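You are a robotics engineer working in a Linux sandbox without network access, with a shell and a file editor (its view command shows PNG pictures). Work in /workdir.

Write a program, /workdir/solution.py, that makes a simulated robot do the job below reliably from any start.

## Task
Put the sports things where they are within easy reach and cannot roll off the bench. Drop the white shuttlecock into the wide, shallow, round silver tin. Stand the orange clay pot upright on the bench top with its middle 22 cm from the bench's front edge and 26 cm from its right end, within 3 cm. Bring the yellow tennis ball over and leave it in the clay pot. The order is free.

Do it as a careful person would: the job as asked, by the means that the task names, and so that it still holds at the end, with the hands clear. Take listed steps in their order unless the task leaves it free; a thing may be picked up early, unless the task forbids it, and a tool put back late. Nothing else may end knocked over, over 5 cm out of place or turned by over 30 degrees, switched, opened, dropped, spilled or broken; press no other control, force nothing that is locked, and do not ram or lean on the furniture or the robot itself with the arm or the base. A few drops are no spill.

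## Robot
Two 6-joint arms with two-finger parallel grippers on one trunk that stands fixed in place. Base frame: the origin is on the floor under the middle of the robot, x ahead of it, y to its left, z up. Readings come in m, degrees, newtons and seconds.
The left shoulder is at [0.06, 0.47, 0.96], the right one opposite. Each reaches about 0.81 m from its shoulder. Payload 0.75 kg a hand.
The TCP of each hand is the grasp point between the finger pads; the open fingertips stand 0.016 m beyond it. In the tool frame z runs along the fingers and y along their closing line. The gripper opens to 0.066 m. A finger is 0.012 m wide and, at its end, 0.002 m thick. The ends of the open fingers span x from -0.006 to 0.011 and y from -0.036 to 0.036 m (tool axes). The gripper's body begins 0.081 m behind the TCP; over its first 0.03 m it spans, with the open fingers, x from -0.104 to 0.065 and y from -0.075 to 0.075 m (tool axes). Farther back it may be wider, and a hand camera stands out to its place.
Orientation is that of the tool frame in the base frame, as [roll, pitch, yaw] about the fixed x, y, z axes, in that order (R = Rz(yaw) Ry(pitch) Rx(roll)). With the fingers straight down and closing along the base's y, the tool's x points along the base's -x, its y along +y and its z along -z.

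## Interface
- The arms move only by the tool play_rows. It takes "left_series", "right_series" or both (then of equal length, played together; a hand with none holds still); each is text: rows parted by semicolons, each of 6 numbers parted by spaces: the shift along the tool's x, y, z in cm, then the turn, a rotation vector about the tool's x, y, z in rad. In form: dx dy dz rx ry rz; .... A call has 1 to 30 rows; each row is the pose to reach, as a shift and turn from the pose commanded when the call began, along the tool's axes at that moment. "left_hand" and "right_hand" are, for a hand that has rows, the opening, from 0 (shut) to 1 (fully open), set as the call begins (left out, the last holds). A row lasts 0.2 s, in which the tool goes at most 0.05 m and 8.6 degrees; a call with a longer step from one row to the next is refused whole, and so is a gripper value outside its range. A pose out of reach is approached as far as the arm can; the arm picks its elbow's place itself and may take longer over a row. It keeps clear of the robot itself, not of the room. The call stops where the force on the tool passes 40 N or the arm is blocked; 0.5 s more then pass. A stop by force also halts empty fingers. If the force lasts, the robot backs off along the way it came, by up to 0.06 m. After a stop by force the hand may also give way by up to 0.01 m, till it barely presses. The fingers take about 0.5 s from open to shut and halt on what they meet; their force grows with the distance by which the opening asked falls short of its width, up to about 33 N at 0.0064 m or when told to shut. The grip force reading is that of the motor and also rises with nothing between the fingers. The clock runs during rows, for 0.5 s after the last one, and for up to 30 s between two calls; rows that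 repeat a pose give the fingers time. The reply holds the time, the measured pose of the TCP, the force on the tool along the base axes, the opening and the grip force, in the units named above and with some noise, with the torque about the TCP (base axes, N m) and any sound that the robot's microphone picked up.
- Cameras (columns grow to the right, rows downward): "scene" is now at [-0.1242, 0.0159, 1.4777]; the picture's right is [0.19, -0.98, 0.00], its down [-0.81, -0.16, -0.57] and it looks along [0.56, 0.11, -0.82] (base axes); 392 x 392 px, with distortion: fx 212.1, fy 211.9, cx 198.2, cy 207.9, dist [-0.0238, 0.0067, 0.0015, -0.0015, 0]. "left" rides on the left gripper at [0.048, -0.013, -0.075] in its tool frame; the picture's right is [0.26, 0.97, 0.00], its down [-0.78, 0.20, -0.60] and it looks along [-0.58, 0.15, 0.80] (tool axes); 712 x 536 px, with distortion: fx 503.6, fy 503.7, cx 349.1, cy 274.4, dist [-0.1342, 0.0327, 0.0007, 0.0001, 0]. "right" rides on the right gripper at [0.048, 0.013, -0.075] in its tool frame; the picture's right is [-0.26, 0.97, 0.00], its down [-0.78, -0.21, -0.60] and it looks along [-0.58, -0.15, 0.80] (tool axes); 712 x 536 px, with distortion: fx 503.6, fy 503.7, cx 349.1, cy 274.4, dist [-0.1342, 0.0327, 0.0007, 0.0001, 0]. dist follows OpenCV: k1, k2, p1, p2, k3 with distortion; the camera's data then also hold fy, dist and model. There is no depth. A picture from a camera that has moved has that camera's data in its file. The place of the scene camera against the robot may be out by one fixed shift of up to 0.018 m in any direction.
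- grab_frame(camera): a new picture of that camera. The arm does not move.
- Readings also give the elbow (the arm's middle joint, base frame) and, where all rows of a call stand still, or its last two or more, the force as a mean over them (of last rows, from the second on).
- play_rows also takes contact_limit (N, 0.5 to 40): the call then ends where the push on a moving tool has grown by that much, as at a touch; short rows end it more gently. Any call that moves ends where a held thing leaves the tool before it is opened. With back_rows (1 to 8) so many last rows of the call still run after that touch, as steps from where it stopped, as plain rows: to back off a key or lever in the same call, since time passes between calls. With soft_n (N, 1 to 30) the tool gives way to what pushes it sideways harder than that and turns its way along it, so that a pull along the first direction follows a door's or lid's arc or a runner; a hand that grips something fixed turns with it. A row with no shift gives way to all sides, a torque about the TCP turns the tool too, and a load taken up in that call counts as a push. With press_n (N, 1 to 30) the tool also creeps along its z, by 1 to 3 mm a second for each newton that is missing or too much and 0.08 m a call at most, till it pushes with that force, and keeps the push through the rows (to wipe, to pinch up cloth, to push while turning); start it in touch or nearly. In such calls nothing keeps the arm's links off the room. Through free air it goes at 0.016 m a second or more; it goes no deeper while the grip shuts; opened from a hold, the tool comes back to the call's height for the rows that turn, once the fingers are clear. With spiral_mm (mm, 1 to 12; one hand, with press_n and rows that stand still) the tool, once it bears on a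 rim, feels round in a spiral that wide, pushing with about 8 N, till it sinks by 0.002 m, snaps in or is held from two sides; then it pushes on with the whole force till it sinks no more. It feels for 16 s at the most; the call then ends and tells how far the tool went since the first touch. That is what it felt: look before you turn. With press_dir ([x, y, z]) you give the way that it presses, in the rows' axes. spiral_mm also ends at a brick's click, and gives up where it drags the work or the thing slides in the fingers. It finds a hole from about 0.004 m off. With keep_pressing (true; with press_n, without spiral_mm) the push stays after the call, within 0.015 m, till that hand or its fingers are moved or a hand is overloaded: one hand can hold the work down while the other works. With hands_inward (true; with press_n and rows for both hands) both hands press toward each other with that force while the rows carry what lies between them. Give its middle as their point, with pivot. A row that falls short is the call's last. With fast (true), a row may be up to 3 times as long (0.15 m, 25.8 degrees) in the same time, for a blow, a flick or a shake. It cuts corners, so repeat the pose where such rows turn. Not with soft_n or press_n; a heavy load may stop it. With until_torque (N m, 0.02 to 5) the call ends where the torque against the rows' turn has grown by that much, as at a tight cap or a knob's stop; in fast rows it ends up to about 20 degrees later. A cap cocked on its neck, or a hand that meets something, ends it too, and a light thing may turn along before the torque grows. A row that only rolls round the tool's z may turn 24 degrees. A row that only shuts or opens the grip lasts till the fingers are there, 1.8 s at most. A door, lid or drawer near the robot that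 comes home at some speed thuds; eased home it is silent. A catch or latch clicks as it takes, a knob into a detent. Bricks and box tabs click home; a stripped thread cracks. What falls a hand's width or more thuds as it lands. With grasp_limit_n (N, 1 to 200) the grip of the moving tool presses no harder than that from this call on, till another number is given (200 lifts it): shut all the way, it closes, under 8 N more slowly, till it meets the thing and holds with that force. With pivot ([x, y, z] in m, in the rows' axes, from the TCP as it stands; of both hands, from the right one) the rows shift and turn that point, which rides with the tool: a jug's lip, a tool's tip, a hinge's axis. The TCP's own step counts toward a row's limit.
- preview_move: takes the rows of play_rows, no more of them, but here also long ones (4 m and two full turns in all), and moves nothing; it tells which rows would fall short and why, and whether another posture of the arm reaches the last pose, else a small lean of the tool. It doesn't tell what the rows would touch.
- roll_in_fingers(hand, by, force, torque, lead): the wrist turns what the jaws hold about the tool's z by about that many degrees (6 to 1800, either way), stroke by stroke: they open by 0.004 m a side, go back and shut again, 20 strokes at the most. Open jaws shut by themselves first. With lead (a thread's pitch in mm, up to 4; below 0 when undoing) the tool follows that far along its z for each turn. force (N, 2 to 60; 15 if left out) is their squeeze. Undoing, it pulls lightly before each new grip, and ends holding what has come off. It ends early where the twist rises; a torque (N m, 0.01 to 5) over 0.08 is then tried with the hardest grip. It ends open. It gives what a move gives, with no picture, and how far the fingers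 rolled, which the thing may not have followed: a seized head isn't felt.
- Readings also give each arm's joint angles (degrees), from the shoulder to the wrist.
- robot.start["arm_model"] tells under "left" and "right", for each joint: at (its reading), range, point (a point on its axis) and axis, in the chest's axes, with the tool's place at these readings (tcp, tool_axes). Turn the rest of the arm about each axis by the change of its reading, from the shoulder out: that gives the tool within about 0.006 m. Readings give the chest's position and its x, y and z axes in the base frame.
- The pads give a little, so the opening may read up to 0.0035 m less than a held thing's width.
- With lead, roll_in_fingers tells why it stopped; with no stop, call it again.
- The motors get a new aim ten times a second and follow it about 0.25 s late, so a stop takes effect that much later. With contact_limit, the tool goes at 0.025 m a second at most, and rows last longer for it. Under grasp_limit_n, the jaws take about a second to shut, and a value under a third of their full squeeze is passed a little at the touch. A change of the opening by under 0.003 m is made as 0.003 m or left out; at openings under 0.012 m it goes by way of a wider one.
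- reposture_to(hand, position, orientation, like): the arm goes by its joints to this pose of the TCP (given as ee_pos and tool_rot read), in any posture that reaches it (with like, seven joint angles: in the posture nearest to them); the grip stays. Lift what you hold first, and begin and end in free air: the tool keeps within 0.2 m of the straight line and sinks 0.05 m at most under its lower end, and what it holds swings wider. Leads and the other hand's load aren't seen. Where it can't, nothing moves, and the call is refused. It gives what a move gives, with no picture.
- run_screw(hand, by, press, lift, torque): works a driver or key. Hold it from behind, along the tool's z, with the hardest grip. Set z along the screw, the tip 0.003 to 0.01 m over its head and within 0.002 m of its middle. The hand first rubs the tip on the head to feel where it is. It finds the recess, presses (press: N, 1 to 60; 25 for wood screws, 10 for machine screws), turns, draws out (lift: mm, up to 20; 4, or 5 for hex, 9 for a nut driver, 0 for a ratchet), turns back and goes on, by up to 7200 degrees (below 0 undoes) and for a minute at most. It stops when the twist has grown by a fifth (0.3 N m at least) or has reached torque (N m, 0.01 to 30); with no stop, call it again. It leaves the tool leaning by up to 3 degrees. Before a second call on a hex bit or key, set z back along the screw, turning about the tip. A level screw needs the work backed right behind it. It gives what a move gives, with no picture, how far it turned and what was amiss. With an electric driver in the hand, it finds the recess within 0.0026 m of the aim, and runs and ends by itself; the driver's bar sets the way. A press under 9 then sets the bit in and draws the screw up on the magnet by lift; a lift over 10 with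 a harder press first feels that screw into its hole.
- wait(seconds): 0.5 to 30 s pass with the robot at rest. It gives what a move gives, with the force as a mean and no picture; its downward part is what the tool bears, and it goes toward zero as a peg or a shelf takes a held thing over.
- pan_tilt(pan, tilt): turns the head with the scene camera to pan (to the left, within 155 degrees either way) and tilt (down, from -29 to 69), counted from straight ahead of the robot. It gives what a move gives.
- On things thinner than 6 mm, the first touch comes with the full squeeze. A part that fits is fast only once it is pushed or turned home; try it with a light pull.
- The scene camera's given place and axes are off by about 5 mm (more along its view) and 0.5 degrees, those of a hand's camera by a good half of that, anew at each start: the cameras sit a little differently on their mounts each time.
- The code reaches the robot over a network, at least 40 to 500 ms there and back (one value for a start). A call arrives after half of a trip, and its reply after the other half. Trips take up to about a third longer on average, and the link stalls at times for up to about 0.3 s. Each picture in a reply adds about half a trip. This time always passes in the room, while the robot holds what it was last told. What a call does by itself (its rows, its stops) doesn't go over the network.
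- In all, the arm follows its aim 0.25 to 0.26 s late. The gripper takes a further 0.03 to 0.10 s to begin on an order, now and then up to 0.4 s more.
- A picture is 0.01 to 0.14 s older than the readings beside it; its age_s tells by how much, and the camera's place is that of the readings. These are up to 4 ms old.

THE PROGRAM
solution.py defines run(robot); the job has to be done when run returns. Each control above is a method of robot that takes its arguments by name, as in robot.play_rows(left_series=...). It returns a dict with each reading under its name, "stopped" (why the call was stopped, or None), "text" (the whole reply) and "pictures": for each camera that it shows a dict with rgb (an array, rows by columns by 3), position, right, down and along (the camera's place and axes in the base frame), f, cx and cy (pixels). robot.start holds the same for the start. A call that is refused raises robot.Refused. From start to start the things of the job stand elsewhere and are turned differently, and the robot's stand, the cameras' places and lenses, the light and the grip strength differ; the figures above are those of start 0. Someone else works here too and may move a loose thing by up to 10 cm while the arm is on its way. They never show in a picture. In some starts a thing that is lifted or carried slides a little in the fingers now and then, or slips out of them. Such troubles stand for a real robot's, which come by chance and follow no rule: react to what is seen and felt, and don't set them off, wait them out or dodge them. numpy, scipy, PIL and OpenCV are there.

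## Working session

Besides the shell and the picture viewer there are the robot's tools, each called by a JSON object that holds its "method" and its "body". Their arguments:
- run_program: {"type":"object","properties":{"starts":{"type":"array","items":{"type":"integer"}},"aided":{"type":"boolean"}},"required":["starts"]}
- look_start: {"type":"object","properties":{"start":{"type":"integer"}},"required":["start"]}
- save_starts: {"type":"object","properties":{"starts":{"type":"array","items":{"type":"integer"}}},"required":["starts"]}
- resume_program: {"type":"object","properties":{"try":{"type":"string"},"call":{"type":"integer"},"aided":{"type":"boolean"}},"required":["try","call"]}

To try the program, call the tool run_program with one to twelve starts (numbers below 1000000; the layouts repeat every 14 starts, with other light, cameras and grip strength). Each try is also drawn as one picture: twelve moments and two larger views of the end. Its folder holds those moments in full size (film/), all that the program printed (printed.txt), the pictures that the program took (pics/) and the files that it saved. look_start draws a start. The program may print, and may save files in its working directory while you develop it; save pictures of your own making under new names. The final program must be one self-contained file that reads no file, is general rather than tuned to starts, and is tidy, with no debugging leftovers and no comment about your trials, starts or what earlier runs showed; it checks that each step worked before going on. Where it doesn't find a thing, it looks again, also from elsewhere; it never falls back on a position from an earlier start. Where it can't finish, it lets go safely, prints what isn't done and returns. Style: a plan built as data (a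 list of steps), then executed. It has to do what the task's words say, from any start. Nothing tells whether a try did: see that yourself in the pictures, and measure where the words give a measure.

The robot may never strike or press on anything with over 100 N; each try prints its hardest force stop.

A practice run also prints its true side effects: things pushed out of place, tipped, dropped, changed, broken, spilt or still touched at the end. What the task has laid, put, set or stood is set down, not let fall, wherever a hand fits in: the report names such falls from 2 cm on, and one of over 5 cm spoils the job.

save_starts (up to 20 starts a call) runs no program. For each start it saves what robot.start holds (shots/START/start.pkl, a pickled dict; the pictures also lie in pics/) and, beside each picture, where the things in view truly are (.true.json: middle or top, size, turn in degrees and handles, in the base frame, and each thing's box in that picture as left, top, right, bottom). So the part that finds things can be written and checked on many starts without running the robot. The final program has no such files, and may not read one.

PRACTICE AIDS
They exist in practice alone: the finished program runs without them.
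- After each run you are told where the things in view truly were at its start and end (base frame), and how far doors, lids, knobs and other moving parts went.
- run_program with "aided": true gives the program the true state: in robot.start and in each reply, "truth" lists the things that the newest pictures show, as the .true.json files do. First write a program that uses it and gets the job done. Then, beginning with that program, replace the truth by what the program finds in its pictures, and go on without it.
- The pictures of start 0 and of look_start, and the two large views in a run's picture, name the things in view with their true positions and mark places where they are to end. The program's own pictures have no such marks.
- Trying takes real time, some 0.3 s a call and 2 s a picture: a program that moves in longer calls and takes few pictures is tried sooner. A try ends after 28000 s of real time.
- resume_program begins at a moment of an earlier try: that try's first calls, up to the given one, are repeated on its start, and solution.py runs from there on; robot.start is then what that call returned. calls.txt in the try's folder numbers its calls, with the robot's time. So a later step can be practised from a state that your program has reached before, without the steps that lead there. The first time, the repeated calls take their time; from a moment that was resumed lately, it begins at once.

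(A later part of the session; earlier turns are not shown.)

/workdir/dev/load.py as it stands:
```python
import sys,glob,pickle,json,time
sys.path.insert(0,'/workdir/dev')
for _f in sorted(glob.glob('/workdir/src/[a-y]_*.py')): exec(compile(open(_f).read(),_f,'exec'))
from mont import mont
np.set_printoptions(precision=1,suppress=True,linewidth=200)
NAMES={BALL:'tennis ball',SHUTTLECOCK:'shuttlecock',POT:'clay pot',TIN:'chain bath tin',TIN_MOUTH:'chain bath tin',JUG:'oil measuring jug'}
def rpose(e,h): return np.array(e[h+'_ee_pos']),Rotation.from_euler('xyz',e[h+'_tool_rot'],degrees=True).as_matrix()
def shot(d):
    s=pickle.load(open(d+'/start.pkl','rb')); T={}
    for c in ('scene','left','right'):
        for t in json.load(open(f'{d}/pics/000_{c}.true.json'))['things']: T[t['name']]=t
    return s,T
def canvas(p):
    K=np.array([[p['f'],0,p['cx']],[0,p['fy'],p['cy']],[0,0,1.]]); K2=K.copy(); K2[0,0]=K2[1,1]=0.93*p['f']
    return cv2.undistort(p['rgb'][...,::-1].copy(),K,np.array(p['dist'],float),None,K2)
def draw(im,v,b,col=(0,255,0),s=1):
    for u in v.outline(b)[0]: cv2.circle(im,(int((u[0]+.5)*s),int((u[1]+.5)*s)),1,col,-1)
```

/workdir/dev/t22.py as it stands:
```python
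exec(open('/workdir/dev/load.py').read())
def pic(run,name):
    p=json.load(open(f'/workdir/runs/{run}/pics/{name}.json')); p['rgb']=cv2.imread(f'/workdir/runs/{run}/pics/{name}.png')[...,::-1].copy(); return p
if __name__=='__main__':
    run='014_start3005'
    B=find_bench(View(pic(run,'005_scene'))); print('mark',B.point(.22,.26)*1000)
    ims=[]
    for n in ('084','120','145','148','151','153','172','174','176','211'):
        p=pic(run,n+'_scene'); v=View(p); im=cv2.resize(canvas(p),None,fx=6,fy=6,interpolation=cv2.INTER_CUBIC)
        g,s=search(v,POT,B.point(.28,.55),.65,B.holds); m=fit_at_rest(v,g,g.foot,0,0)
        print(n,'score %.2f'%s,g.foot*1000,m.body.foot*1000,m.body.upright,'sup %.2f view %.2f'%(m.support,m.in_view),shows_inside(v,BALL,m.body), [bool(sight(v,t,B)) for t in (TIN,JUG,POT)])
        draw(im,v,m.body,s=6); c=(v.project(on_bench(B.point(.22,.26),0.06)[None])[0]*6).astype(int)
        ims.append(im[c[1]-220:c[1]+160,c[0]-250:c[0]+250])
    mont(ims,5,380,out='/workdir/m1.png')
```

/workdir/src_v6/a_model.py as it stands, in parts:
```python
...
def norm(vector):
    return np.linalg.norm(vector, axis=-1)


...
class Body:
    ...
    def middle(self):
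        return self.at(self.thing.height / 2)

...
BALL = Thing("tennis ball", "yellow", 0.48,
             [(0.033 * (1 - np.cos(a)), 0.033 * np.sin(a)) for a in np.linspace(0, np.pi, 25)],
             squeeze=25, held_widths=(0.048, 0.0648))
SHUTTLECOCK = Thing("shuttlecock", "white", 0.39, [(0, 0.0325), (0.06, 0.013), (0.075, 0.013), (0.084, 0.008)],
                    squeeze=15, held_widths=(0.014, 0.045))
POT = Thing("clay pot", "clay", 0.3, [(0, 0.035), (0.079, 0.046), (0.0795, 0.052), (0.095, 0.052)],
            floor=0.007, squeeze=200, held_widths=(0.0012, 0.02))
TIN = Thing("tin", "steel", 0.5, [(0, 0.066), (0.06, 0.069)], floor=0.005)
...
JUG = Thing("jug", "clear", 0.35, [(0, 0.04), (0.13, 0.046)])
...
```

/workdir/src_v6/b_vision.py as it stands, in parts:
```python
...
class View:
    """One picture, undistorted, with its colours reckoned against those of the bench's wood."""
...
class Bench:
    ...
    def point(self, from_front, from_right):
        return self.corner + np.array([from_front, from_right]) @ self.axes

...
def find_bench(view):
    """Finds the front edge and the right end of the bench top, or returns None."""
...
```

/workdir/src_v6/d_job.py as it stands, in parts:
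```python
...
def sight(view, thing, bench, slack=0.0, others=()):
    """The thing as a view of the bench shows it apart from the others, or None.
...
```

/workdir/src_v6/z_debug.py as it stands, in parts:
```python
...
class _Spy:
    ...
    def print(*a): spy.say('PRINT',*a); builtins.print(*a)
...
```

{"method": "run_program", "body": {"starts": [5000,5001,5002,5003,5004,5005,5006,5007,5008,5009,5010,5011]}}

```text
start 5000: the program ran to its end; ended at 213 s after 117 calls; force stops 0; side effects: none; picture: runs/023_start5000/film.png
truly, at the start (base frame, m): shuttlecock middle [0.421, 0.158, 0.902], turned -71.0 degrees; chain bath tin middle [0.549, 0.13, 0.89], turned 88.0 degrees; clay pot middle [0.553, -0.257, 0.907], turned 172.0 degrees; parts bench top top [0.43, 0.3, 0.86], turned -90.0 degrees; tennis ball middle [0.341, 0.056, 0.893], turned -94.0 degrees; oil measuring jug middle [0.54, -0.049, 0.925], turned -90.0 degrees; shop rag middle [0.47, 0.301, 0.861], its own corners [[0.339, 0.335, 0.861], [0.34, 0.333, 0.863], [0.575, 0.38, 0.863], [0.575, 0.382, 0.861]], 52% lying open
truly, at the end (base frame, m): shuttlecock middle [0.549, 0.13, 0.906], turned -65.0 degrees; chain bath tin middle [0.549, 0.13, 0.89], turned 88.0 degrees; clay pot middle [0.409, -0.14, 0.907], turned -171.0 degrees; parts bench top top [0.43, 0.3, 0.86], turned -90.0 degrees; tennis ball middle [0.411, -0.14, 0.898], turned -118.0 degrees; empty soda can middle [0.31, 0.65, 0.921], turned -90.0 degrees; wax pad middle [0.288, 0.575, 0.874]; wax tin middle [0.29, 0.44, 0.873], turned -90.0 degrees
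truly, parts that move: knobs drawer slides from 0 (shut) to 408 (open) mm: 0 at the start, 0 to 0 on the way, 0 at the end; angles drawer slides from 0 (shut) to 408 (open) mm: 0 at the start, 0 to 0 on the way, 0 at the end; M12 x 16 drawer slides from 0 (shut) to 115 (open) mm: 0 at the start, 0 to 0 on the way, 0 at the end; 32 mm bearing drawer slides from 0 (shut) to 115 (open) mm: 0 at the start, 0 to 0 on the way, 0 at the end; M10 x 16 drawer slides from 0 (shut) to 115 (open) mm: 0 at the start, 0 to 0 on the way, 0 at the end; M12 x 20 drawer slides from 0 (shut) to 115 (open) mm: 0 at the start, 0 to 0 on the way, 0 at the end; M10 x 20 drawer slides from 0 (shut) to 115 (open) mm: 0 at the start, 0 to 0 on the way, 0 at the end; M12 x 25 drawer slides from 0 (shut) to 115 (open) mm: 0 at the start, 0 to 0 on the way, 0 at the end
All done.

start 5001: the program ran to its end; ended at 238 s after 126 calls; force stops 0; side effects: none; picture: runs/023_start5001/film.png
truly, at the start (base frame, m): shuttlecock middle [0.317, 0.15, 0.902], turned 18.0 degrees; chain bath tin middle [0.537, 0.112, 0.89], turned -119.0 degrees; clay pot middle [0.491, -0.316, 0.907], turned -93.0 degrees; parts bench top top [0.43, 0.3, 0.86], turned -90.0 degrees; tennis ball middle [0.374, 0.007, 0.893], turned 20.0 degrees; wax tin middle [0.29, 0.44, 0.873], turned -90.0 degrees; empty soda can middle [0.31, 0.65, 0.921], turned -90.0 degrees; wax pad middle [0.288, 0.575, 0.874]; shop rag middle [0.47, 0.301, 0.861], its own corners [[0.339, 0.335, 0.861], [0.34, 0.333, 0.863], [0.575, 0.38, 0.863], [0.575, 0.382, 0.861]], 52% lying open; steel mending plate middle [0.6, 0.5, 0.863], turned -90.0 degrees; oil measuring jug middle [0.54, -0.042, 0.925],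 turned -90.0 degrees; empty soda can middle [0.31, 0.75, 0.921], turned -90.0 degrees; parts scale tare button middle [0.444, 0.725, 0.879], slid to -0.0 (shut 0.0, open 0.002); M12 washer drawer middle [0.77, 0.497, 1.151], slid to 0.0 (shut 0.0, open 0.115); 26 mm bearing drawer middle [0.77, 0.497, 1.083], slid to 0.0 (shut 0.0, open 0.115); M14 washer drawer middle [0.77, 0.403, 1.151], slid to 0.0 (shut 0.0, open 0.115)
truly, at the end (base frame, m): shuttlecock middle [0.55, 0.111, 0.906], turned 36.0 degrees; chain bath tin middle [0.537, 0.112, 0.89], turned -119.0 degrees; clay pot middle [0.409, -0.135, 0.907], turned -69.0 degrees; parts bench top top [0.43, 0.3, 0.86], turned -90.0 degrees; tennis ball middle [0.41, -0.135, 0.898], turned 60.0 degrees; empty soda can middle [0.31, 0.65, 0.921], turned -90.0 degrees; wax pad middle [0.288, 0.575, 0.874]; wax tin middle [0.29, 0.44, 0.873], turned -90.0 degrees; empty soda can middle [0.31, 0.75, 0.921], turned -90.0 degrees
truly, parts that move: parts scale tare button slides from 0 (shut) to 2 (open) mm: -0 at the start, -0 to -0 on the way, -0 at the end; M12 washer drawer slides from 0 (shut) to 115 (open) mm: 0 at the start, 0 to 0 on the way, 0 at the end; 26 mm bearing drawer slides from 0 (shut) to 115 (open) mm: 0 at the start, 0 to 0 on the way, 0 at the end; M14 washer drawer slides from 0 (shut) to 115 (open) mm: 0 at the start, 0 to 0 on the way, 0 at the end; angles drawer slides from 0 (shut) to 408 (open) mm: 0 at the start, 0 to 0 on the way, 0 at the end; M12 x 16 drawer slides from 0 (shut) to 115 (open) mm: 0 at the start, 0 to 0 on the way, 0 at the end; M12 x 20 drawer slides from 0 (shut) to 115 (open) mm: 0 at the start, 0 to 0 on the way, 0 at the end; M10 x 16 drawer slides from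 0 (shut) to 115 (open) mm: 0 at the start, 0 to 0 on the way, 0 at the end
Setback: the shuttlecock is not where the hand came to take it
All done.

start 5002: the program ran to its end; ended at 175 s after 117 calls; force stops 0; side effects: none; picture: runs/023_start5002/film.png
truly, at the start (base frame, m): shuttlecock middle [0.377, 0.187, 0.902], turned 56.0 degrees; chain bath tin middle [0.519, 0.241, 0.89], turned 175.0 degrees; clay pot middle [0.533, -0.141, 0.907], turned -77.0 degrees; parts bench top top [0.43, 0.4, 0.86], turned -90.0 degrees; tennis ball middle [0.348, 0.079, 0.893], turned 89.0 degrees; oil measuring jug middle [0.57, 0.03, 0.925], turned -90.0 degrees; shop rag middle [0.47, 0.401, 0.861], its own corners [[0.339, 0.435, 0.861], [0.34, 0.433, 0.863], [0.575, 0.48, 0.863], [0.575, 0.482, 0.861]], 52% lying open
truly, at the end (base frame, m): shuttlecock middle [0.519, 0.238, 0.906], turned 71.0 degrees; chain bath tin middle [0.519, 0.241, 0.89], turned 175.0 degrees; clay pot middle [0.418, -0.036, 0.907], turned -52.0 degrees; parts bench top top [0.43, 0.4, 0.86], turned -90.0 degrees; tennis ball middle [0.42, -0.035, 0.898], turned 111.0 degrees; wax tin middle [0.29, 0.54, 0.873], turned -90.0 degrees; wax pad middle [0.288, 0.675, 0.874]; empty soda can middle [0.31, 0.75, 0.921], turned -90.0 degrees; empty soda can middle [0.31, 0.85, 0.921], turned -90.0 degrees; drill press chuck guard middle [0.395, -0.757, 1.208], turned to 0.0 degrees (shut 0.0, open 100.0); shop rag middle [0.47, 0.401, 0.861], its own corners [[0.339, 0.435, 0.861], [0.34, 0.433, 0.863], [0.575, 0.48, 0.863], [0.575, 0.482, 0.861]], 52% lying open; drill press chuck middle [0.46, -0.75, 1.135], turned to 0.0 degrees (shut 0.0, open 360.0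)
truly, parts that move: angles drawer slides from 0 (shut) to 408 (open) mm: 0 at the start, 0 to 0 on the way, 0 at the end; M12 x 20 drawer slides from 0 (shut) to 115 (open) mm: 0 at the start, 0 to 0 on the way, 0 at the end; M12 x 16 drawer slides from 0 (shut) to 115 (open) mm: 0 at the start, 0 to 0 on the way, 0 at the end; M10 x 20 drawer slides from 0 (shut) to 115 (open) mm: 0 at the start, 0 to 0 on the way, 0 at the end; M10 x 16 drawer slides from 0 (shut) to 115 (open) mm: 0 at the start, 0 to 0 on the way, 0 at the end; M12 x 25 drawer slides from 0 (shut) to 115 (open) mm: 0 at the start, 0 to 0 on the way, 0 at the end; M10 x 25 drawer slides from 0 (shut) to 115 (open) mm: 0 at the start, 0 to 0 on the way, 0 at the end; 32 mm bearing drawer slides from 0 (shut) to 115 (open) mm: 0 at the start, 0 to 0 on the way, 0 at the end
All done.

start 5003: the program ran to its end; ended at 197 s after 116 calls; force stops 0; side effects: none; picture: runs/023_start5003/film.png
truly, at the start (base frame, m): shuttlecock middle [0.385, 0.114, 0.902], turned 49.0 degrees; chain bath tin middle [0.52, 0.127, 0.89], turned -90.0 degrees; clay pot middle [0.599, -0.262, 0.907], turned -78.0 degrees; parts bench top top [0.43, 0.3, 0.86], turned -90.0 degrees; tennis ball middle [0.39, 0.002, 0.893], turned -24.0 degrees; oil measuring jug middle [0.54, -0.033, 0.925], turned -90.0 degrees; shop rag middle [0.47, 0.301, 0.861], its own corners [[0.339, 0.335, 0.861], [0.34, 0.333, 0.863], [0.575, 0.38, 0.863], [0.575, 0.382, 0.861]], 52% lying open; wax tin middle [0.29, 0.44, 0.873], turned -90.0 degrees
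truly, at the end (base frame, m): shuttlecock middle [0.519, 0.126, 0.906], turned 57.0 degrees; chain bath tin middle [0.52, 0.127, 0.89], turned -90.0 degrees; clay pot middle [0.418, -0.14, 0.907], turned -60.0 degrees; parts bench top top [0.43, 0.3, 0.86], turned -90.0 degrees; tennis ball middle [0.42, -0.14, 0.898], turned 6.0 degrees; empty soda can middle [0.31, 0.65, 0.921], turned -90.0 degrees; wax pad middle [0.288, 0.575, 0.874]; wax tin middle [0.29, 0.44, 0.873], turned -90.0 degrees; empty soda can middle [0.31, 0.75, 0.921], turned -90.0 degrees
truly, parts that move: angles drawer slides from 0 (shut) to 408 (open) mm: 0 at the start, 0 to 0 on the way, 0 at the end; M12 x 16 drawer slides from 0 (shut) to 115 (open) mm: 0 at the start, 0 to 0 on the way, 0 at the end; M12 x 20 drawer slides from 0 (shut) to 115 (open) mm: 0 at the start, 0 to 0 on the way, 0 at the end; M10 x 16 drawer slides from 0 (shut) to 115 (open) mm: 0 at the start, 0 to 0 on the way, 0 at the end; M10 x 20 drawer slides from 0 (shut) to 115 (open) mm: 0 at the start, 0 to 0 on the way, 0 at the end; M12 x 25 drawer slides from 0 (shut) to 115 (open) mm: 0 at the start, 0 to 0 on the way, 0 at the end; M8 x 16 drawer slides from 0 (shut) to 115 (open) mm: 0 at the start, 0 to 0 on the way, 0 at the end; M10 x 25 drawer slides from 0 (shut) to 115 (open) mm: 0 at the start, 0 to 0 on the way, 0 at the end
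All done.

start 5004: the program ran to its end; ended at 234 s after 149 calls; force stops 0; side effects: none; picture: runs/023_start5004/film.png
truly, at the start (base frame, m): shuttlecock middle [0.32, 0.081, 0.902], turned 114.0 degrees; chain bath tin middle [0.547, 0.177, 0.89], turned -179.0 degrees; clay pot middle [0.459, -0.175, 0.907], turned -126.0 degrees; parts bench top top [0.43, 0.35, 0.86], turned -90.0 degrees; tennis ball middle [0.44, 0.029, 0.893], turned -85.0 degrees; oil measuring jug middle [0.54, 0.016, 0.925], turned -90.0 degrees; shop rag middle [0.47, 0.351, 0.861], its own corners [[0.339, 0.385, 0.861], [0.34, 0.383, 0.863], [0.575, 0.43, 0.863], [0.575, 0.432, 0.861]], 52% lying open
truly, at the end (base frame, m): shuttlecock middle [0.551, 0.176, 0.906], turned 139.0 degrees; chain bath tin middle [0.547, 0.177, 0.89], turned -179.0 degrees; clay pot middle [0.41, -0.092, 0.907], turned -141.0 degrees; parts bench top top [0.43, 0.35, 0.86], turned -90.0 degrees; tennis ball middle [0.408, -0.093, 0.898], turned -34.0 degrees; empty soda can middle [0.31, 0.7, 0.921], turned -90.0 degrees; wax pad middle [0.288, 0.625, 0.874]; wax tin middle [0.29, 0.49, 0.873], turned -90.0 degrees; empty soda can middle [0.31, 0.8, 0.921], turned -90.0 degrees; shop rag middle [0.47, 0.351, 0.861], its own corners [[0.339, 0.385, 0.861], [0.34, 0.383, 0.863], [0.575, 0.43, 0.863], [0.575, 0.432, 0.861]], 52% lying open
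truly, parts that move: angles drawer slides from 0 (shut) to 408 (open) mm: 0 at the start, 0 to 0 on the way, 0 at the end; M12 x 20 drawer slides from 0 (shut) to 115 (open) mm: 0 at the start, 0 to 0 on the way, 0 at the end; M12 x 25 drawer slides from 0 (shut) to 115 (open) mm: 0 at the start, 0 to 0 on the way, 0 at the end; M12 x 16 drawer slides from 0 (shut) to 115 (open) mm: 0 at the start, 0 to 0 on the way, 0 at the end; M10 x 20 drawer slides from 0 (shut) to 115 (open) mm: 0 at the start, 0 to 0 on the way, 0 at the end; M10 x 25 drawer slides from 0 (shut) to 115 (open) mm: 0 at the start, 0 to 0 on the way, 0 at the end; M10 x 16 drawer slides from 0 (shut) to 115 (open) mm: 0 at the start, 0 to 0 on the way, 0 at the end; M8 x 20 drawer slides from 0 (shut) to 115 (open) mm: 0 at the start, 0 to 0 on the way, 0 at the end
Setback: the clay pot slipped out of the fingers
All done.

start 5005: the program ran to its end; ended at 270 s after 138 calls; force stops 0; side effects: none; picture: runs/023_start5005/film.png
truly, at the start (base frame, m): shuttlecock middle [0.34, 0.142, 0.902], turned -101.0 degrees; chain bath tin middle [0.505, 0.12, 0.89], turned 29.0 degrees; clay pot middle [0.519, -0.211, 0.907], turned -81.0 degrees; parts bench top top [0.43, 0.3, 0.86], turned -90.0 degrees; tennis ball middle [0.355, -0.022, 0.893], turned -1.0 degrees; oil measuring jug middle [0.54, -0.049, 0.925], turned -90.0 degrees; shop rag middle [0.47, 0.301, 0.861], its own corners [[0.339, 0.335, 0.861], [0.34, 0.333, 0.863], [0.575, 0.38, 0.863], [0.575, 0.382, 0.861]], 52% lying open; wax tin middle [0.29, 0.44, 0.873], turned -90.0 degrees
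truly, at the end (base frame, m): shuttlecock middle [0.517, 0.121, 0.906], turned -92.0 degrees; chain bath tin middle [0.505, 0.12, 0.89], turned 29.0 degrees; clay pot middle [0.408, -0.144, 0.907], turned -67.0 degrees; parts bench top top [0.43, 0.3, 0.86], turned -90.0 degrees; tennis ball middle [0.406, -0.144, 0.898], turned -33.0 degrees; empty soda can middle [0.31, 0.65, 0.921], turned -90.0 degrees; wax pad middle [0.288, 0.575, 0.874]; wax tin middle [0.29, 0.44, 0.873], turned -90.0 degrees; empty soda can middle [0.31, 0.75, 0.921], turned -90.0 degrees
truly, parts that move: angles drawer slides from 0 (shut) to 408 (open) mm: 0 at the start, 0 to 0 on the way, 0 at the end; M12 x 16 drawer slides from 0 (shut) to 115 (open) mm: 0 at the start, 0 to 0 on the way, 0 at the end; knobs drawer slides from 0 (shut) to 408 (open) mm: 0 at the start, 0 to 0 on the way, 0 at the end; M12 x 20 drawer slides from 0 (shut) to 115 (open) mm: 0 at the start, 0 to 0 on the way, 0 at the end; M10 x 16 drawer slides from 0 (shut) to 115 (open) mm: 0 at the start, 0 to 0 on the way, 0 at the end; M10 x 20 drawer slides from 0 (shut) to 115 (open) mm: 0 at the start, 0 to 0 on the way, 0 at the end; 32 mm bearing drawer slides from 0 (shut) to 115 (open) mm: 0 at the start, 0 to 0 on the way, 0 at the end; M12 x 25 drawer slides from 0 (shut) to 115 (open) mm: 0 at the start, 0 to 0 on the way, 0 at the end
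Setback: the shuttlecock slipped out of the fingers
All done.

start 5006: the program ran to its end; ended at 222 s after 130 calls; force stops 0; side effects: none; picture: runs/023_start5006/film.png
truly, at the start (base frame, m): shuttlecock middle [0.26, 0.186, 0.902], turned 55.0 degrees; chain bath tin middle [0.543, 0.17, 0.89], turned 96.0 degrees; clay pot middle [0.46, -0.238, 0.907], turned 91.0 degrees; parts bench top top [0.43, 0.35, 0.86], turned -90.0 degrees; tennis ball middle [0.411, 0.147, 0.893], turned 85.0 degrees; oil measuring jug middle [0.519, -0.02, 0.925], turned -90.0 degrees; shop rag middle [0.47, 0.351, 0.861], its own corners [[0.339, 0.385, 0.861], [0.34, 0.383, 0.863], [0.575, 0.43, 0.863], [0.575, 0.432, 0.861]], 52% lying open; wax tin middle [0.29, 0.49, 0.873], turned -90.0 degrees
truly, at the end (base frame, m): shuttlecock middle [0.543, 0.165, 0.906], turned 68.0 degrees; chain bath tin middle [0.543, 0.17, 0.89], turned 96.0 degrees; clay pot middle [0.422, -0.088, 0.907], turned 83.0 degrees; parts bench top top [0.43, 0.35, 0.86], turned -90.0 degrees; tennis ball middle [0.423, -0.087, 0.898], turned 68.0 degrees; empty soda can middle [0.31, 0.7, 0.921], turned -90.0 degrees; wax pad middle [0.288, 0.625, 0.874]; wax tin middle [0.29, 0.49, 0.873], turned -90.0 degrees; empty soda can middle [0.31, 0.8, 0.921], turned -90.0 degrees; shop rag middle [0.47, 0.351, 0.861], its own corners [[0.339, 0.385, 0.861], [0.34, 0.383, 0.863], [0.575, 0.43, 0.863], [0.575, 0.432, 0.861]], 52% lying open
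truly, parts that move: drill press chuck guard turns from 0 (shut) to 100 (open) degrees: 0 at the start, 0 to 0 on the way, 0 at the end; angles drawer slides from 0 (shut) to 408 (open) mm: 0 at the start, 0 to 0 on the way, 0 at the end; knobs drawer slides from 0 (shut) to 408 (open) mm: 0 at the start, 0 to 0 on the way, 0 at the end; M12 x 16 drawer slides from 0 (shut) to 115 (open) mm: 0 at the start, 0 to 0 on the way, 0 at the end; M12 x 20 drawer slides from 0 (shut) to 115 (open) mm: 0 at the start, 0 to 0 on the way, 0 at the end; M10 x 16 drawer slides from 0 (shut) to 115 (open) mm: 0 at the start, 0 to 0 on the way, 0 at the end; 32 mm bearing drawer slides from 0 (shut) to 115 (open) mm: 0 at the start, 0 to 0 on the way, 0 at the end; M10 x 20 drawer slides from 0 (shut) to 115 (open) mm: 0 at the start, 0 to 0 on the way, 0 at the end
Setback: the shuttlecock is not where the hand came to take it
All done.

start 5007: the program ran to its end; ended at 356 s after 200 calls; force stops 0; side effects: none; picture: runs/023_start5007/film.png
truly, at the start (base frame, m): shuttlecock middle [0.417, 0.211, 0.902], turned 47.0 degrees; chain bath tin middle [0.555, 0.165, 0.89], turned -3.0 degrees; clay pot middle [0.615, -0.215, 0.907], turned -49.0 degrees; parts bench top top [0.43, 0.35, 0.86], turned -90.0 degrees; tennis ball middle [0.395, 0.102, 0.893], turned 1.0 degrees; oil measuring jug middle [0.54, 0.003, 0.925], turned -90.0 degrees; shop rag middle [0.47, 0.351, 0.861], its own corners [[0.339, 0.385, 0.861], [0.34, 0.383, 0.863], [0.575, 0.43, 0.863], [0.575, 0.432, 0.861]], 52% lying open
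truly, at the end (base frame, m): shuttlecock middle [0.554, 0.167, 0.906], turned 51.0 degrees; chain bath tin middle [0.555, 0.165, 0.89], turned -3.0 degrees; clay pot middle [0.416, -0.095, 0.907], turned -31.0 degrees; parts bench top top [0.43, 0.35, 0.86], turned -90.0 degrees; tennis ball middle [0.417, -0.094, 0.898], turned -15.0 degrees; empty soda can middle [0.31, 0.7, 0.921], turned -90.0 degrees; wax pad middle [0.288, 0.625, 0.874]; wax tin middle [0.29, 0.49, 0.873], turned -90.0 degrees; empty soda can middle [0.31, 0.8, 0.921], turned -90.0 degrees; shop rag middle [0.47, 0.351, 0.861], its own corners [[0.339, 0.385, 0.861], [0.34, 0.383, 0.863], [0.575, 0.43, 0.863], [0.575, 0.432, 0.861]], 52% lying open
truly, parts that move: drill press chuck guard turns from 0 (shut) to 100 (open) degrees: 0 at the start, 0 to 0 on the way, 0 at the end; knobs drawer slides from 0 (shut) to 408 (open) mm: 0 at the start, 0 to 0 on the way, 0 at the end; angles drawer slides from 0 (shut) to 408 (open) mm: 0 at the start, 0 to 0 on the way, 0 at the end; M12 x 16 drawer slides from 0 (shut) to 115 (open) mm: 0 at the start, 0 to 0 on the way, 0 at the end; 32 mm bearing drawer slides from 0 (shut) to 115 (open) mm: 0 at the start, 0 to 0 on the way, 0 at the end; M10 x 16 drawer slides from 0 (shut) to 115 (open) mm: 0 at the start, 0 to 0 on the way, 0 at the end; M12 x 20 drawer slides from 0 (shut) to 115 (open) mm: 0 at the start, 0 to 0 on the way, 0 at the end; M10 x 20 drawer slides from 0 (shut) to 115 (open) mm: 0 at the start, 0 to 0 on the way, 0 at the end
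Setback: the clay pot has been moved
All done.

start 5008: the program ran to its end; ended at 235 s after 118 calls; force stops 0; side effects: none; picture: runs/023_start5008/film.png
truly, at the start (base frame, m): shuttlecock middle [0.296, 0.258, 0.902], turned -150.0 degrees; chain bath tin middle [0.549, 0.19, 0.89], turned -90.0 degrees; clay pot middle [0.618, -0.191, 0.907], turned 166.0 degrees; parts bench top top [0.43, 0.4, 0.86], turned -90.0 degrees; tennis ball middle [0.358, 0.117, 0.893], turned 141.0 degrees; oil measuring jug middle [0.569, 0.03, 0.925], turned -90.0 degrees; shop rag middle [0.47, 0.401, 0.861], its own corners [[0.339, 0.435, 0.861], [0.34, 0.433, 0.863], [0.575, 0.48, 0.863], [0.575, 0.482, 0.861]], 52% lying open
truly, at the end (base frame, m): shuttlecock middle [0.556, 0.191, 0.906], turned -139.0 degrees; chain bath tin middle [0.549, 0.19, 0.89], turned -90.0 degrees; clay pot middle [0.404, -0.04, 0.907], turned -153.0 degrees; parts bench top top [0.43, 0.4, 0.86], turned -90.0 degrees; tennis ball middle [0.404, -0.042, 0.898], turned 158.0 degrees; wax tin middle [0.29, 0.54, 0.873], turned -90.0 degrees; wax pad middle [0.288, 0.675, 0.874]; empty soda can middle [0.31, 0.75, 0.921], turned -90.0 degrees; empty soda can middle [0.31, 0.85, 0.921], turned -90.0 degrees; drill press chuck guard middle [0.395, -0.757, 1.208], turned to 0.0 degrees (shut 0.0, open 100.0); shop rag middle [0.47, 0.401, 0.861], its own corners [[0.339, 0.435, 0.861], [0.34, 0.433, 0.863], [0.575, 0.48, 0.863], [0.575, 0.482, 0.861]], 52% lying open; drill press chuck middle [0.46, -0.75, 1.135], turned to 0.0 degrees (shut 0.0, open 360.0)
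truly, parts that move: drill press chuck guard turns from 0 (shut) to 100 (open) degrees: 0 at the start, 0 to 0 on the way, 0 at the end; drill press chuck turns from 0 (shut) to 360 (open) degrees: 0 at the start, 0 to 0 on the way, 0 at the end; angles drawer slides from 0 (shut) to 408 (open) mm: 0 at the start, 0 to 0 on the way, 0 at the end; M12 x 16 drawer slides from 0 (shut) to 115 (open) mm: 0 at the start, 0 to 0 on the way, 0 at the end; M12 x 20 drawer slides from 0 (shut) to 115 (open) mm: 0 at the start, 0 to 0 on the way, 0 at the end; M10 x 16 drawer slides from 0 (shut) to 115 (open) mm: 0 at the start, 0 to 0 on the way, 0 at the end; M10 x 20 drawer slides from 0 (shut) to 115 (open) mm: 0 at the start, 0 to 0 on the way, 0 at the end; M12 x 25 drawer slides from 0 (shut) to 115 (open) mm: 0 at the start, 0 to 0 on the way, 0 at the end
All done.

start 5009: the program ran to its end; ended at 184 s after 115 calls; force stops 0; side effects: none; picture: runs/023_start5009/film.png
truly, at the start (base frame, m): shuttlecock middle [0.393, 0.105, 0.902], turned 149.0 degrees; chain bath tin middle [0.52, 0.116, 0.89], turned -90.0 degrees; clay pot middle [0.617, -0.253, 0.907], turned -50.0 degrees; parts bench top top [0.43, 0.3, 0.86], turned -90.0 degrees; tennis ball middle [0.422, -0.007, 0.893], turned -91.0 degrees; oil measuring jug middle [0.54, -0.044, 0.925], turned -90.0 degrees; shop rag middle [0.47, 0.301, 0.861], its own corners [[0.339, 0.335, 0.861], [0.34, 0.333, 0.863], [0.575, 0.38, 0.863], [0.575, 0.382, 0.861]], 52% lying open; wax tin middle [0.29, 0.44, 0.873], turned -90.0 degrees; angles drawer middle [0.416, -0.07, 0.723], slid to 0.0 (shut 0.0, open 0.408)
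truly, at the end (base frame, m): shuttlecock middle [0.522, 0.116, 0.906], turned 158.0 degrees; chain bath tin middle [0.52, 0.116, 0.89], turned -90.0 degrees; clay pot middle [0.413, -0.135, 0.907], turned -34.0 degrees; parts bench top top [0.43, 0.3, 0.86], turned -90.0 degrees; tennis ball middle [0.414, -0.134, 0.898], turned -39.0 degrees; empty soda can middle [0.31, 0.65, 0.921], turned -90.0 degrees; wax pad middle [0.288, 0.575, 0.874]; wax tin middle [0.29, 0.44, 0.873], turned -90.0 degrees; empty soda can middle [0.31, 0.75, 0.921], turned -90.0 degrees
truly, parts that move: angles drawer slides from 0 (shut) to 408 (open) mm: 0 at the start, 0 to 0 on the way, 0 at the end; M12 x 16 drawer slides from 0 (shut) to 115 (open) mm: 0 at the start, 0 to 0 on the way, 0 at the end; M12 x 20 drawer slides from 0 (shut) to 115 (open) mm: 0 at the start, 0 to 0 on the way, 0 at the end; M10 x 16 drawer slides from 0 (shut) to 115 (open) mm: 0 at the start, 0 to 0 on the way, 0 at the end; M10 x 20 drawer slides from 0 (shut) to 115 (open) mm: 0 at the start, 0 to 0 on the way, 0 at the end; M12 x 25 drawer slides from 0 (shut) to 115 (open) mm: 0 at the start, 0 to 0 on the way, 0 at the end; M10 x 25 drawer slides from 0 (shut) to 115 (open) mm: 0 at the start, 0 to 0 on the way, 0 at the end; M8 x 20 drawer slides from 0 (shut) to 115 (open) mm: 0 at the start, 0 to 0 on the way, 0 at the end
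All done.

start 5010: the program ran to its end; ended at 186 s after 113 calls; force stops 0; side effects: none; picture: runs/023_start5010/film.png
truly, at the start (base frame, m): shuttlecock middle [0.386, 0.212, 0.902], turned -28.0 degrees; chain bath tin middle [0.557, 0.206, 0.89], turned 0.0 degrees; clay pot middle [0.511, -0.175, 0.907], turned -91.0 degrees; parts bench top top [0.43, 0.4, 0.86], turned -90.0 degrees; tennis ball middle [0.28, 0.105, 0.893], turned -20.0 degrees; oil measuring jug middle [0.54, 0.064, 0.925], turned -90.0 degrees
truly, at the end (base frame, m): shuttlecock middle [0.56, 0.209, 0.906], turned -15.0 degrees; chain bath tin middle [0.557, 0.206, 0.89], turned 0.0 degrees; clay pot middle [0.41, -0.041, 0.907], turned -73.0 degrees; parts bench top top [0.43, 0.4, 0.86], turned -90.0 degrees; tennis ball middle [0.409, -0.042, 0.898], turned -43.0 degrees; wax tin middle [0.29, 0.54, 0.873], turned -90.0 degrees; wax pad middle [0.288, 0.675, 0.874]; empty soda can middle [0.31, 0.75, 0.921], turned -90.0 degrees; shop rag middle [0.47, 0.401, 0.861], its own corners [[0.339, 0.435, 0.861], [0.34, 0.433, 0.863], [0.575, 0.48, 0.863], [0.575, 0.482, 0.861]], 52% lying open
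truly, parts that move: drill press chuck guard turns from 0 (shut) to 100 (open) degrees: 0 at the start, 0 to 0 on the way, 0 at the end; drill press chuck turns from 0 (shut) to 360 (open) degrees: 0 at the start, 0 to 0 on the way, 0 at the end; angles drawer slides from 0 (shut) to 408 (open) mm: 0 at the start, 0 to 0 on the way, 0 at the end; M12 x 16 drawer slides from 0 (shut) to 115 (open) mm: 0 at the start, 0 to 0 on the way, 0 at the end; M12 x 20 drawer slides from 0 (shut) to 115 (open) mm: 0 at the start, 0 to 0 on the way, 0 at the end; M10 x 16 drawer slides from 0 (shut) to 115 (open) mm: 0 at the start, 0 to 0 on the way, 0 at the end; M10 x 20 drawer slides from 0 (shut) to 115 (open) mm: 0 at the start, 0 to 0 on the way, 0 at the end; M12 x 25 drawer slides from 0 (shut) to 115 (open) mm: 0 at the start, 0 to 0 on the way, 0 at the end
All done.

start 5011: the program ran to its end; ended at 258 s after 136 calls; force stops 0; side effects: none; picture: runs/023_start5011/film.png
truly, at the start (base frame, m): shuttlecock middle [0.335, 0.114, 0.902], turned -49.0 degrees; chain bath tin middle [0.483, 0.182, 0.89], turned 91.0 degrees; clay pot middle [0.609, -0.183, 0.907], turned 142.0 degrees; parts bench top top [0.43, 0.35, 0.86], turned -90.0 degrees; tennis ball middle [0.462, 0.048, 0.893], turned 43.0 degrees; oil measuring jug middle [0.566, -0.02, 0.925], turned -90.0 degrees; shop rag middle [0.47, 0.351, 0.861], its own corners [[0.339, 0.385, 0.861], [0.34, 0.383, 0.863], [0.575, 0.43, 0.863], [0.575, 0.432, 0.861]], 52% lying open
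truly, at the end (base frame, m): shuttlecock middle [0.489, 0.183, 0.906], turned -12.0 degrees; chain bath tin middle [0.483, 0.182, 0.89], turned 91.0 degrees; clay pot middle [0.412, -0.093, 0.907], turned 164.0 degrees; parts bench top top [0.43, 0.35, 0.86], turned -90.0 degrees; tennis ball middle [0.413, -0.092, 0.898], turned 40.0 degrees; empty soda can middle [0.31, 0.7, 0.921], turned -90.0 degrees; wax tin middle [0.29, 0.49, 0.873], turned -90.0 degrees; wax pad middle [0.288, 0.625, 0.874]; empty soda can middle [0.31, 0.8, 0.921], turned -90.0 degrees; shop rag middle [0.47, 0.351, 0.861], its own corners [[0.339, 0.385, 0.861], [0.34, 0.383, 0.863], [0.575, 0.43, 0.863], [0.575, 0.432, 0.861]], 52% lying open
truly, parts that move: drill press chuck guard turns from 0 (shut) to 100 (open) degrees: 0 at the start, 0 to 0 on the way, 0 at the end; angles drawer slides from 0 (shut) to 408 (open) mm: 0 at the start, 0 to 0 on the way, 0 at the end; M12 x 20 drawer slides from 0 (shut) to 115 (open) mm: 0 at the start, 0 to 0 on the way, 0 at the end; M12 x 16 drawer slides from 0 (shut) to 115 (open) mm: 0 at the start, 0 to 0 on the way, 0 at the end; M12 x 25 drawer slides from 0 (shut) to 115 (open) mm: 0 at the start, 0 to 0 on the way, 0 at the end; M10 x 20 drawer slides from 0 (shut) to 115 (open) mm: 0 at the start, 0 to 0 on the way, 0 at the end; M10 x 16 drawer slides from 0 (shut) to 115 (open) mm: 0 at the start, 0 to 0 on the way, 0 at the end; M10 x 25 drawer slides from 0 (shut) to 115 (open) mm: 0 at the start, 0 to 0 on the way, 0 at the end
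Setback: the shuttlecock is not where the hand came to take it
All done.
```

```bash
cd /workdir; cat > dev/t31.py <<'EOF'
exec(open('/workdir/dev/t22.py').read().split("if __name__")[0])
for run in sys.argv[1:]:
    names=[f.split('/')[-1][:-4] for f in sorted(glob.glob(f'/workdir/runs/{run}/pics/*scene.png'))][1:]
    B=find_bench(View(pic(run,names[0]))); print(run,'mark',B.point(.22,.26)*1000); last=None
    for n in names:
        v=View(pic(run,n)); S={}
        for t in (TIN,POT,JUG,SHUTTLECOCK,BALL):
            b=sight(v,t,B,0,S.values())
            if b: S[t]=b
        cur={t:S[t].middle[:2]*1000 for t in (POT,SHUTTLECOCK,BALL) if t in S}
        ch={t:p for t,p in cur.items() if last is None or t not in last or norm(p-last[t])>8}
        if ch: print(' ',n,{t.name:(p.round().tolist(),'' if S[t].upright else 'LYING') for t,p in ch.items()})
        last={**(last or {}),**cur}
EOF
python3 dev/t31.py 023_start5007 023_start5001 023_start5006 023_start5011 023_start5004 023_start5005
```

```text
023_start5007 mark [423.3 -90.2]
  005_scene {'clay pot': ([630.0, -214.0], ''), 'shuttlecock': ([428.0, 215.0], ''), 'tennis ball': ([408.0, 105.0], '')}
  057_scene {'clay pot': ([623.0, -211.0], '')}
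  060_scene {'clay pot': ([638.0, -231.0], 'LYING')}
  088_scene {'clay pot': ([418.0, -88.0], '')}
  091_scene {'clay pot': ([488.0, -78.0], '')}
  094_scene {'clay pot': ([409.0, -39.0], '')}
  138_scene {'clay pot': ([435.0, -82.0], '')}
  172_scene {'clay pot': ([427.0, -93.0], '')}
  175_scene {'clay pot': ([493.0, -77.0], '')}
  178_scene {'clay pot': ([427.0, -93.0], '')}
  205_scene {'tennis ball': ([572.0, -129.0], '')}
023_start5001 mark [ 417.8 -150.3]
  005_scene {'clay pot': ([506.0, -328.0], ''), 'shuttlecock': ([328.0, 152.0], ''), 'tennis ball': ([388.0, 5.0], '')}
  020_scene {'shuttlecock': ([277.0, 125.0], '')}
  071_scene {'shuttlecock': ([715.0, -420.0], 'LYING')}
  102_scene {'clay pot': ([422.0, -142.0], '')}
  105_scene {'tennis ball': ([307.0, 437.0], '')}
  108_scene {'tennis ball': ([287.0, 455.0], '')}
  114_scene {'tennis ball': ([307.0, 438.0], '')}
  132_scene {'tennis ball': ([552.0, -201.0], '')}
  149_scene {'tennis ball': ([307.0, 438.0], '')}
023_start5006 mark [419.2 -99. ]
  005_scene {'clay pot': ([467.0, -246.0], ''), 'shuttlecock': ([266.0, 183.0], ''), 'tennis ball': ([420.0, 143.0], '')}
  014_scene {'shuttlecock': ([270.0, 269.0], '')}
  097_scene {'clay pot': ([429.0, -94.0], '')}
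  106_scene {'shuttlecock': ([591.0, 124.0], 'LYING')}
  128_scene {'tennis ball': ([577.0, -128.0], '')}
023_start5011 mark [419.9 -85.5]
  005_scene {'clay pot': ([618.0, -180.0], ''), 'shuttlecock': ([342.0, 118.0], ''), 'tennis ball': ([471.0, 51.0], '')}
  025_scene {'shuttlecock': ([278.0, 47.0], '')}
  111_scene {'clay pot': ([421.0, -89.0], '')}
  138_scene {'tennis ball': ([560.0, -125.0], '')}
023_start5004 mark [418.1 -94.8]
  005_scene {'clay pot': ([468.0, -177.0], ''), 'shuttlecock': ([326.0, 80.0], ''), 'tennis ball': ([450.0, 29.0], '')}
  123_scene {'clay pot': ([417.0, -93.0], '')}
  152_scene {'tennis ball': ([551.0, -135.0], '')}
023_start5005 mark [ 413.  -138.8]
  005_scene {'clay pot': ([530.0, -210.0], ''), 'shuttlecock': ([347.0, 155.0], ''), 'tennis ball': ([363.0, -14.0], '')}
  030_scene {'shuttlecock': ([349.0, 170.0], '')}
  110_scene {'clay pot': ([416.0, -141.0], '')}
  142_scene {'tennis ball': ([557.0, -198.0], '')}
```

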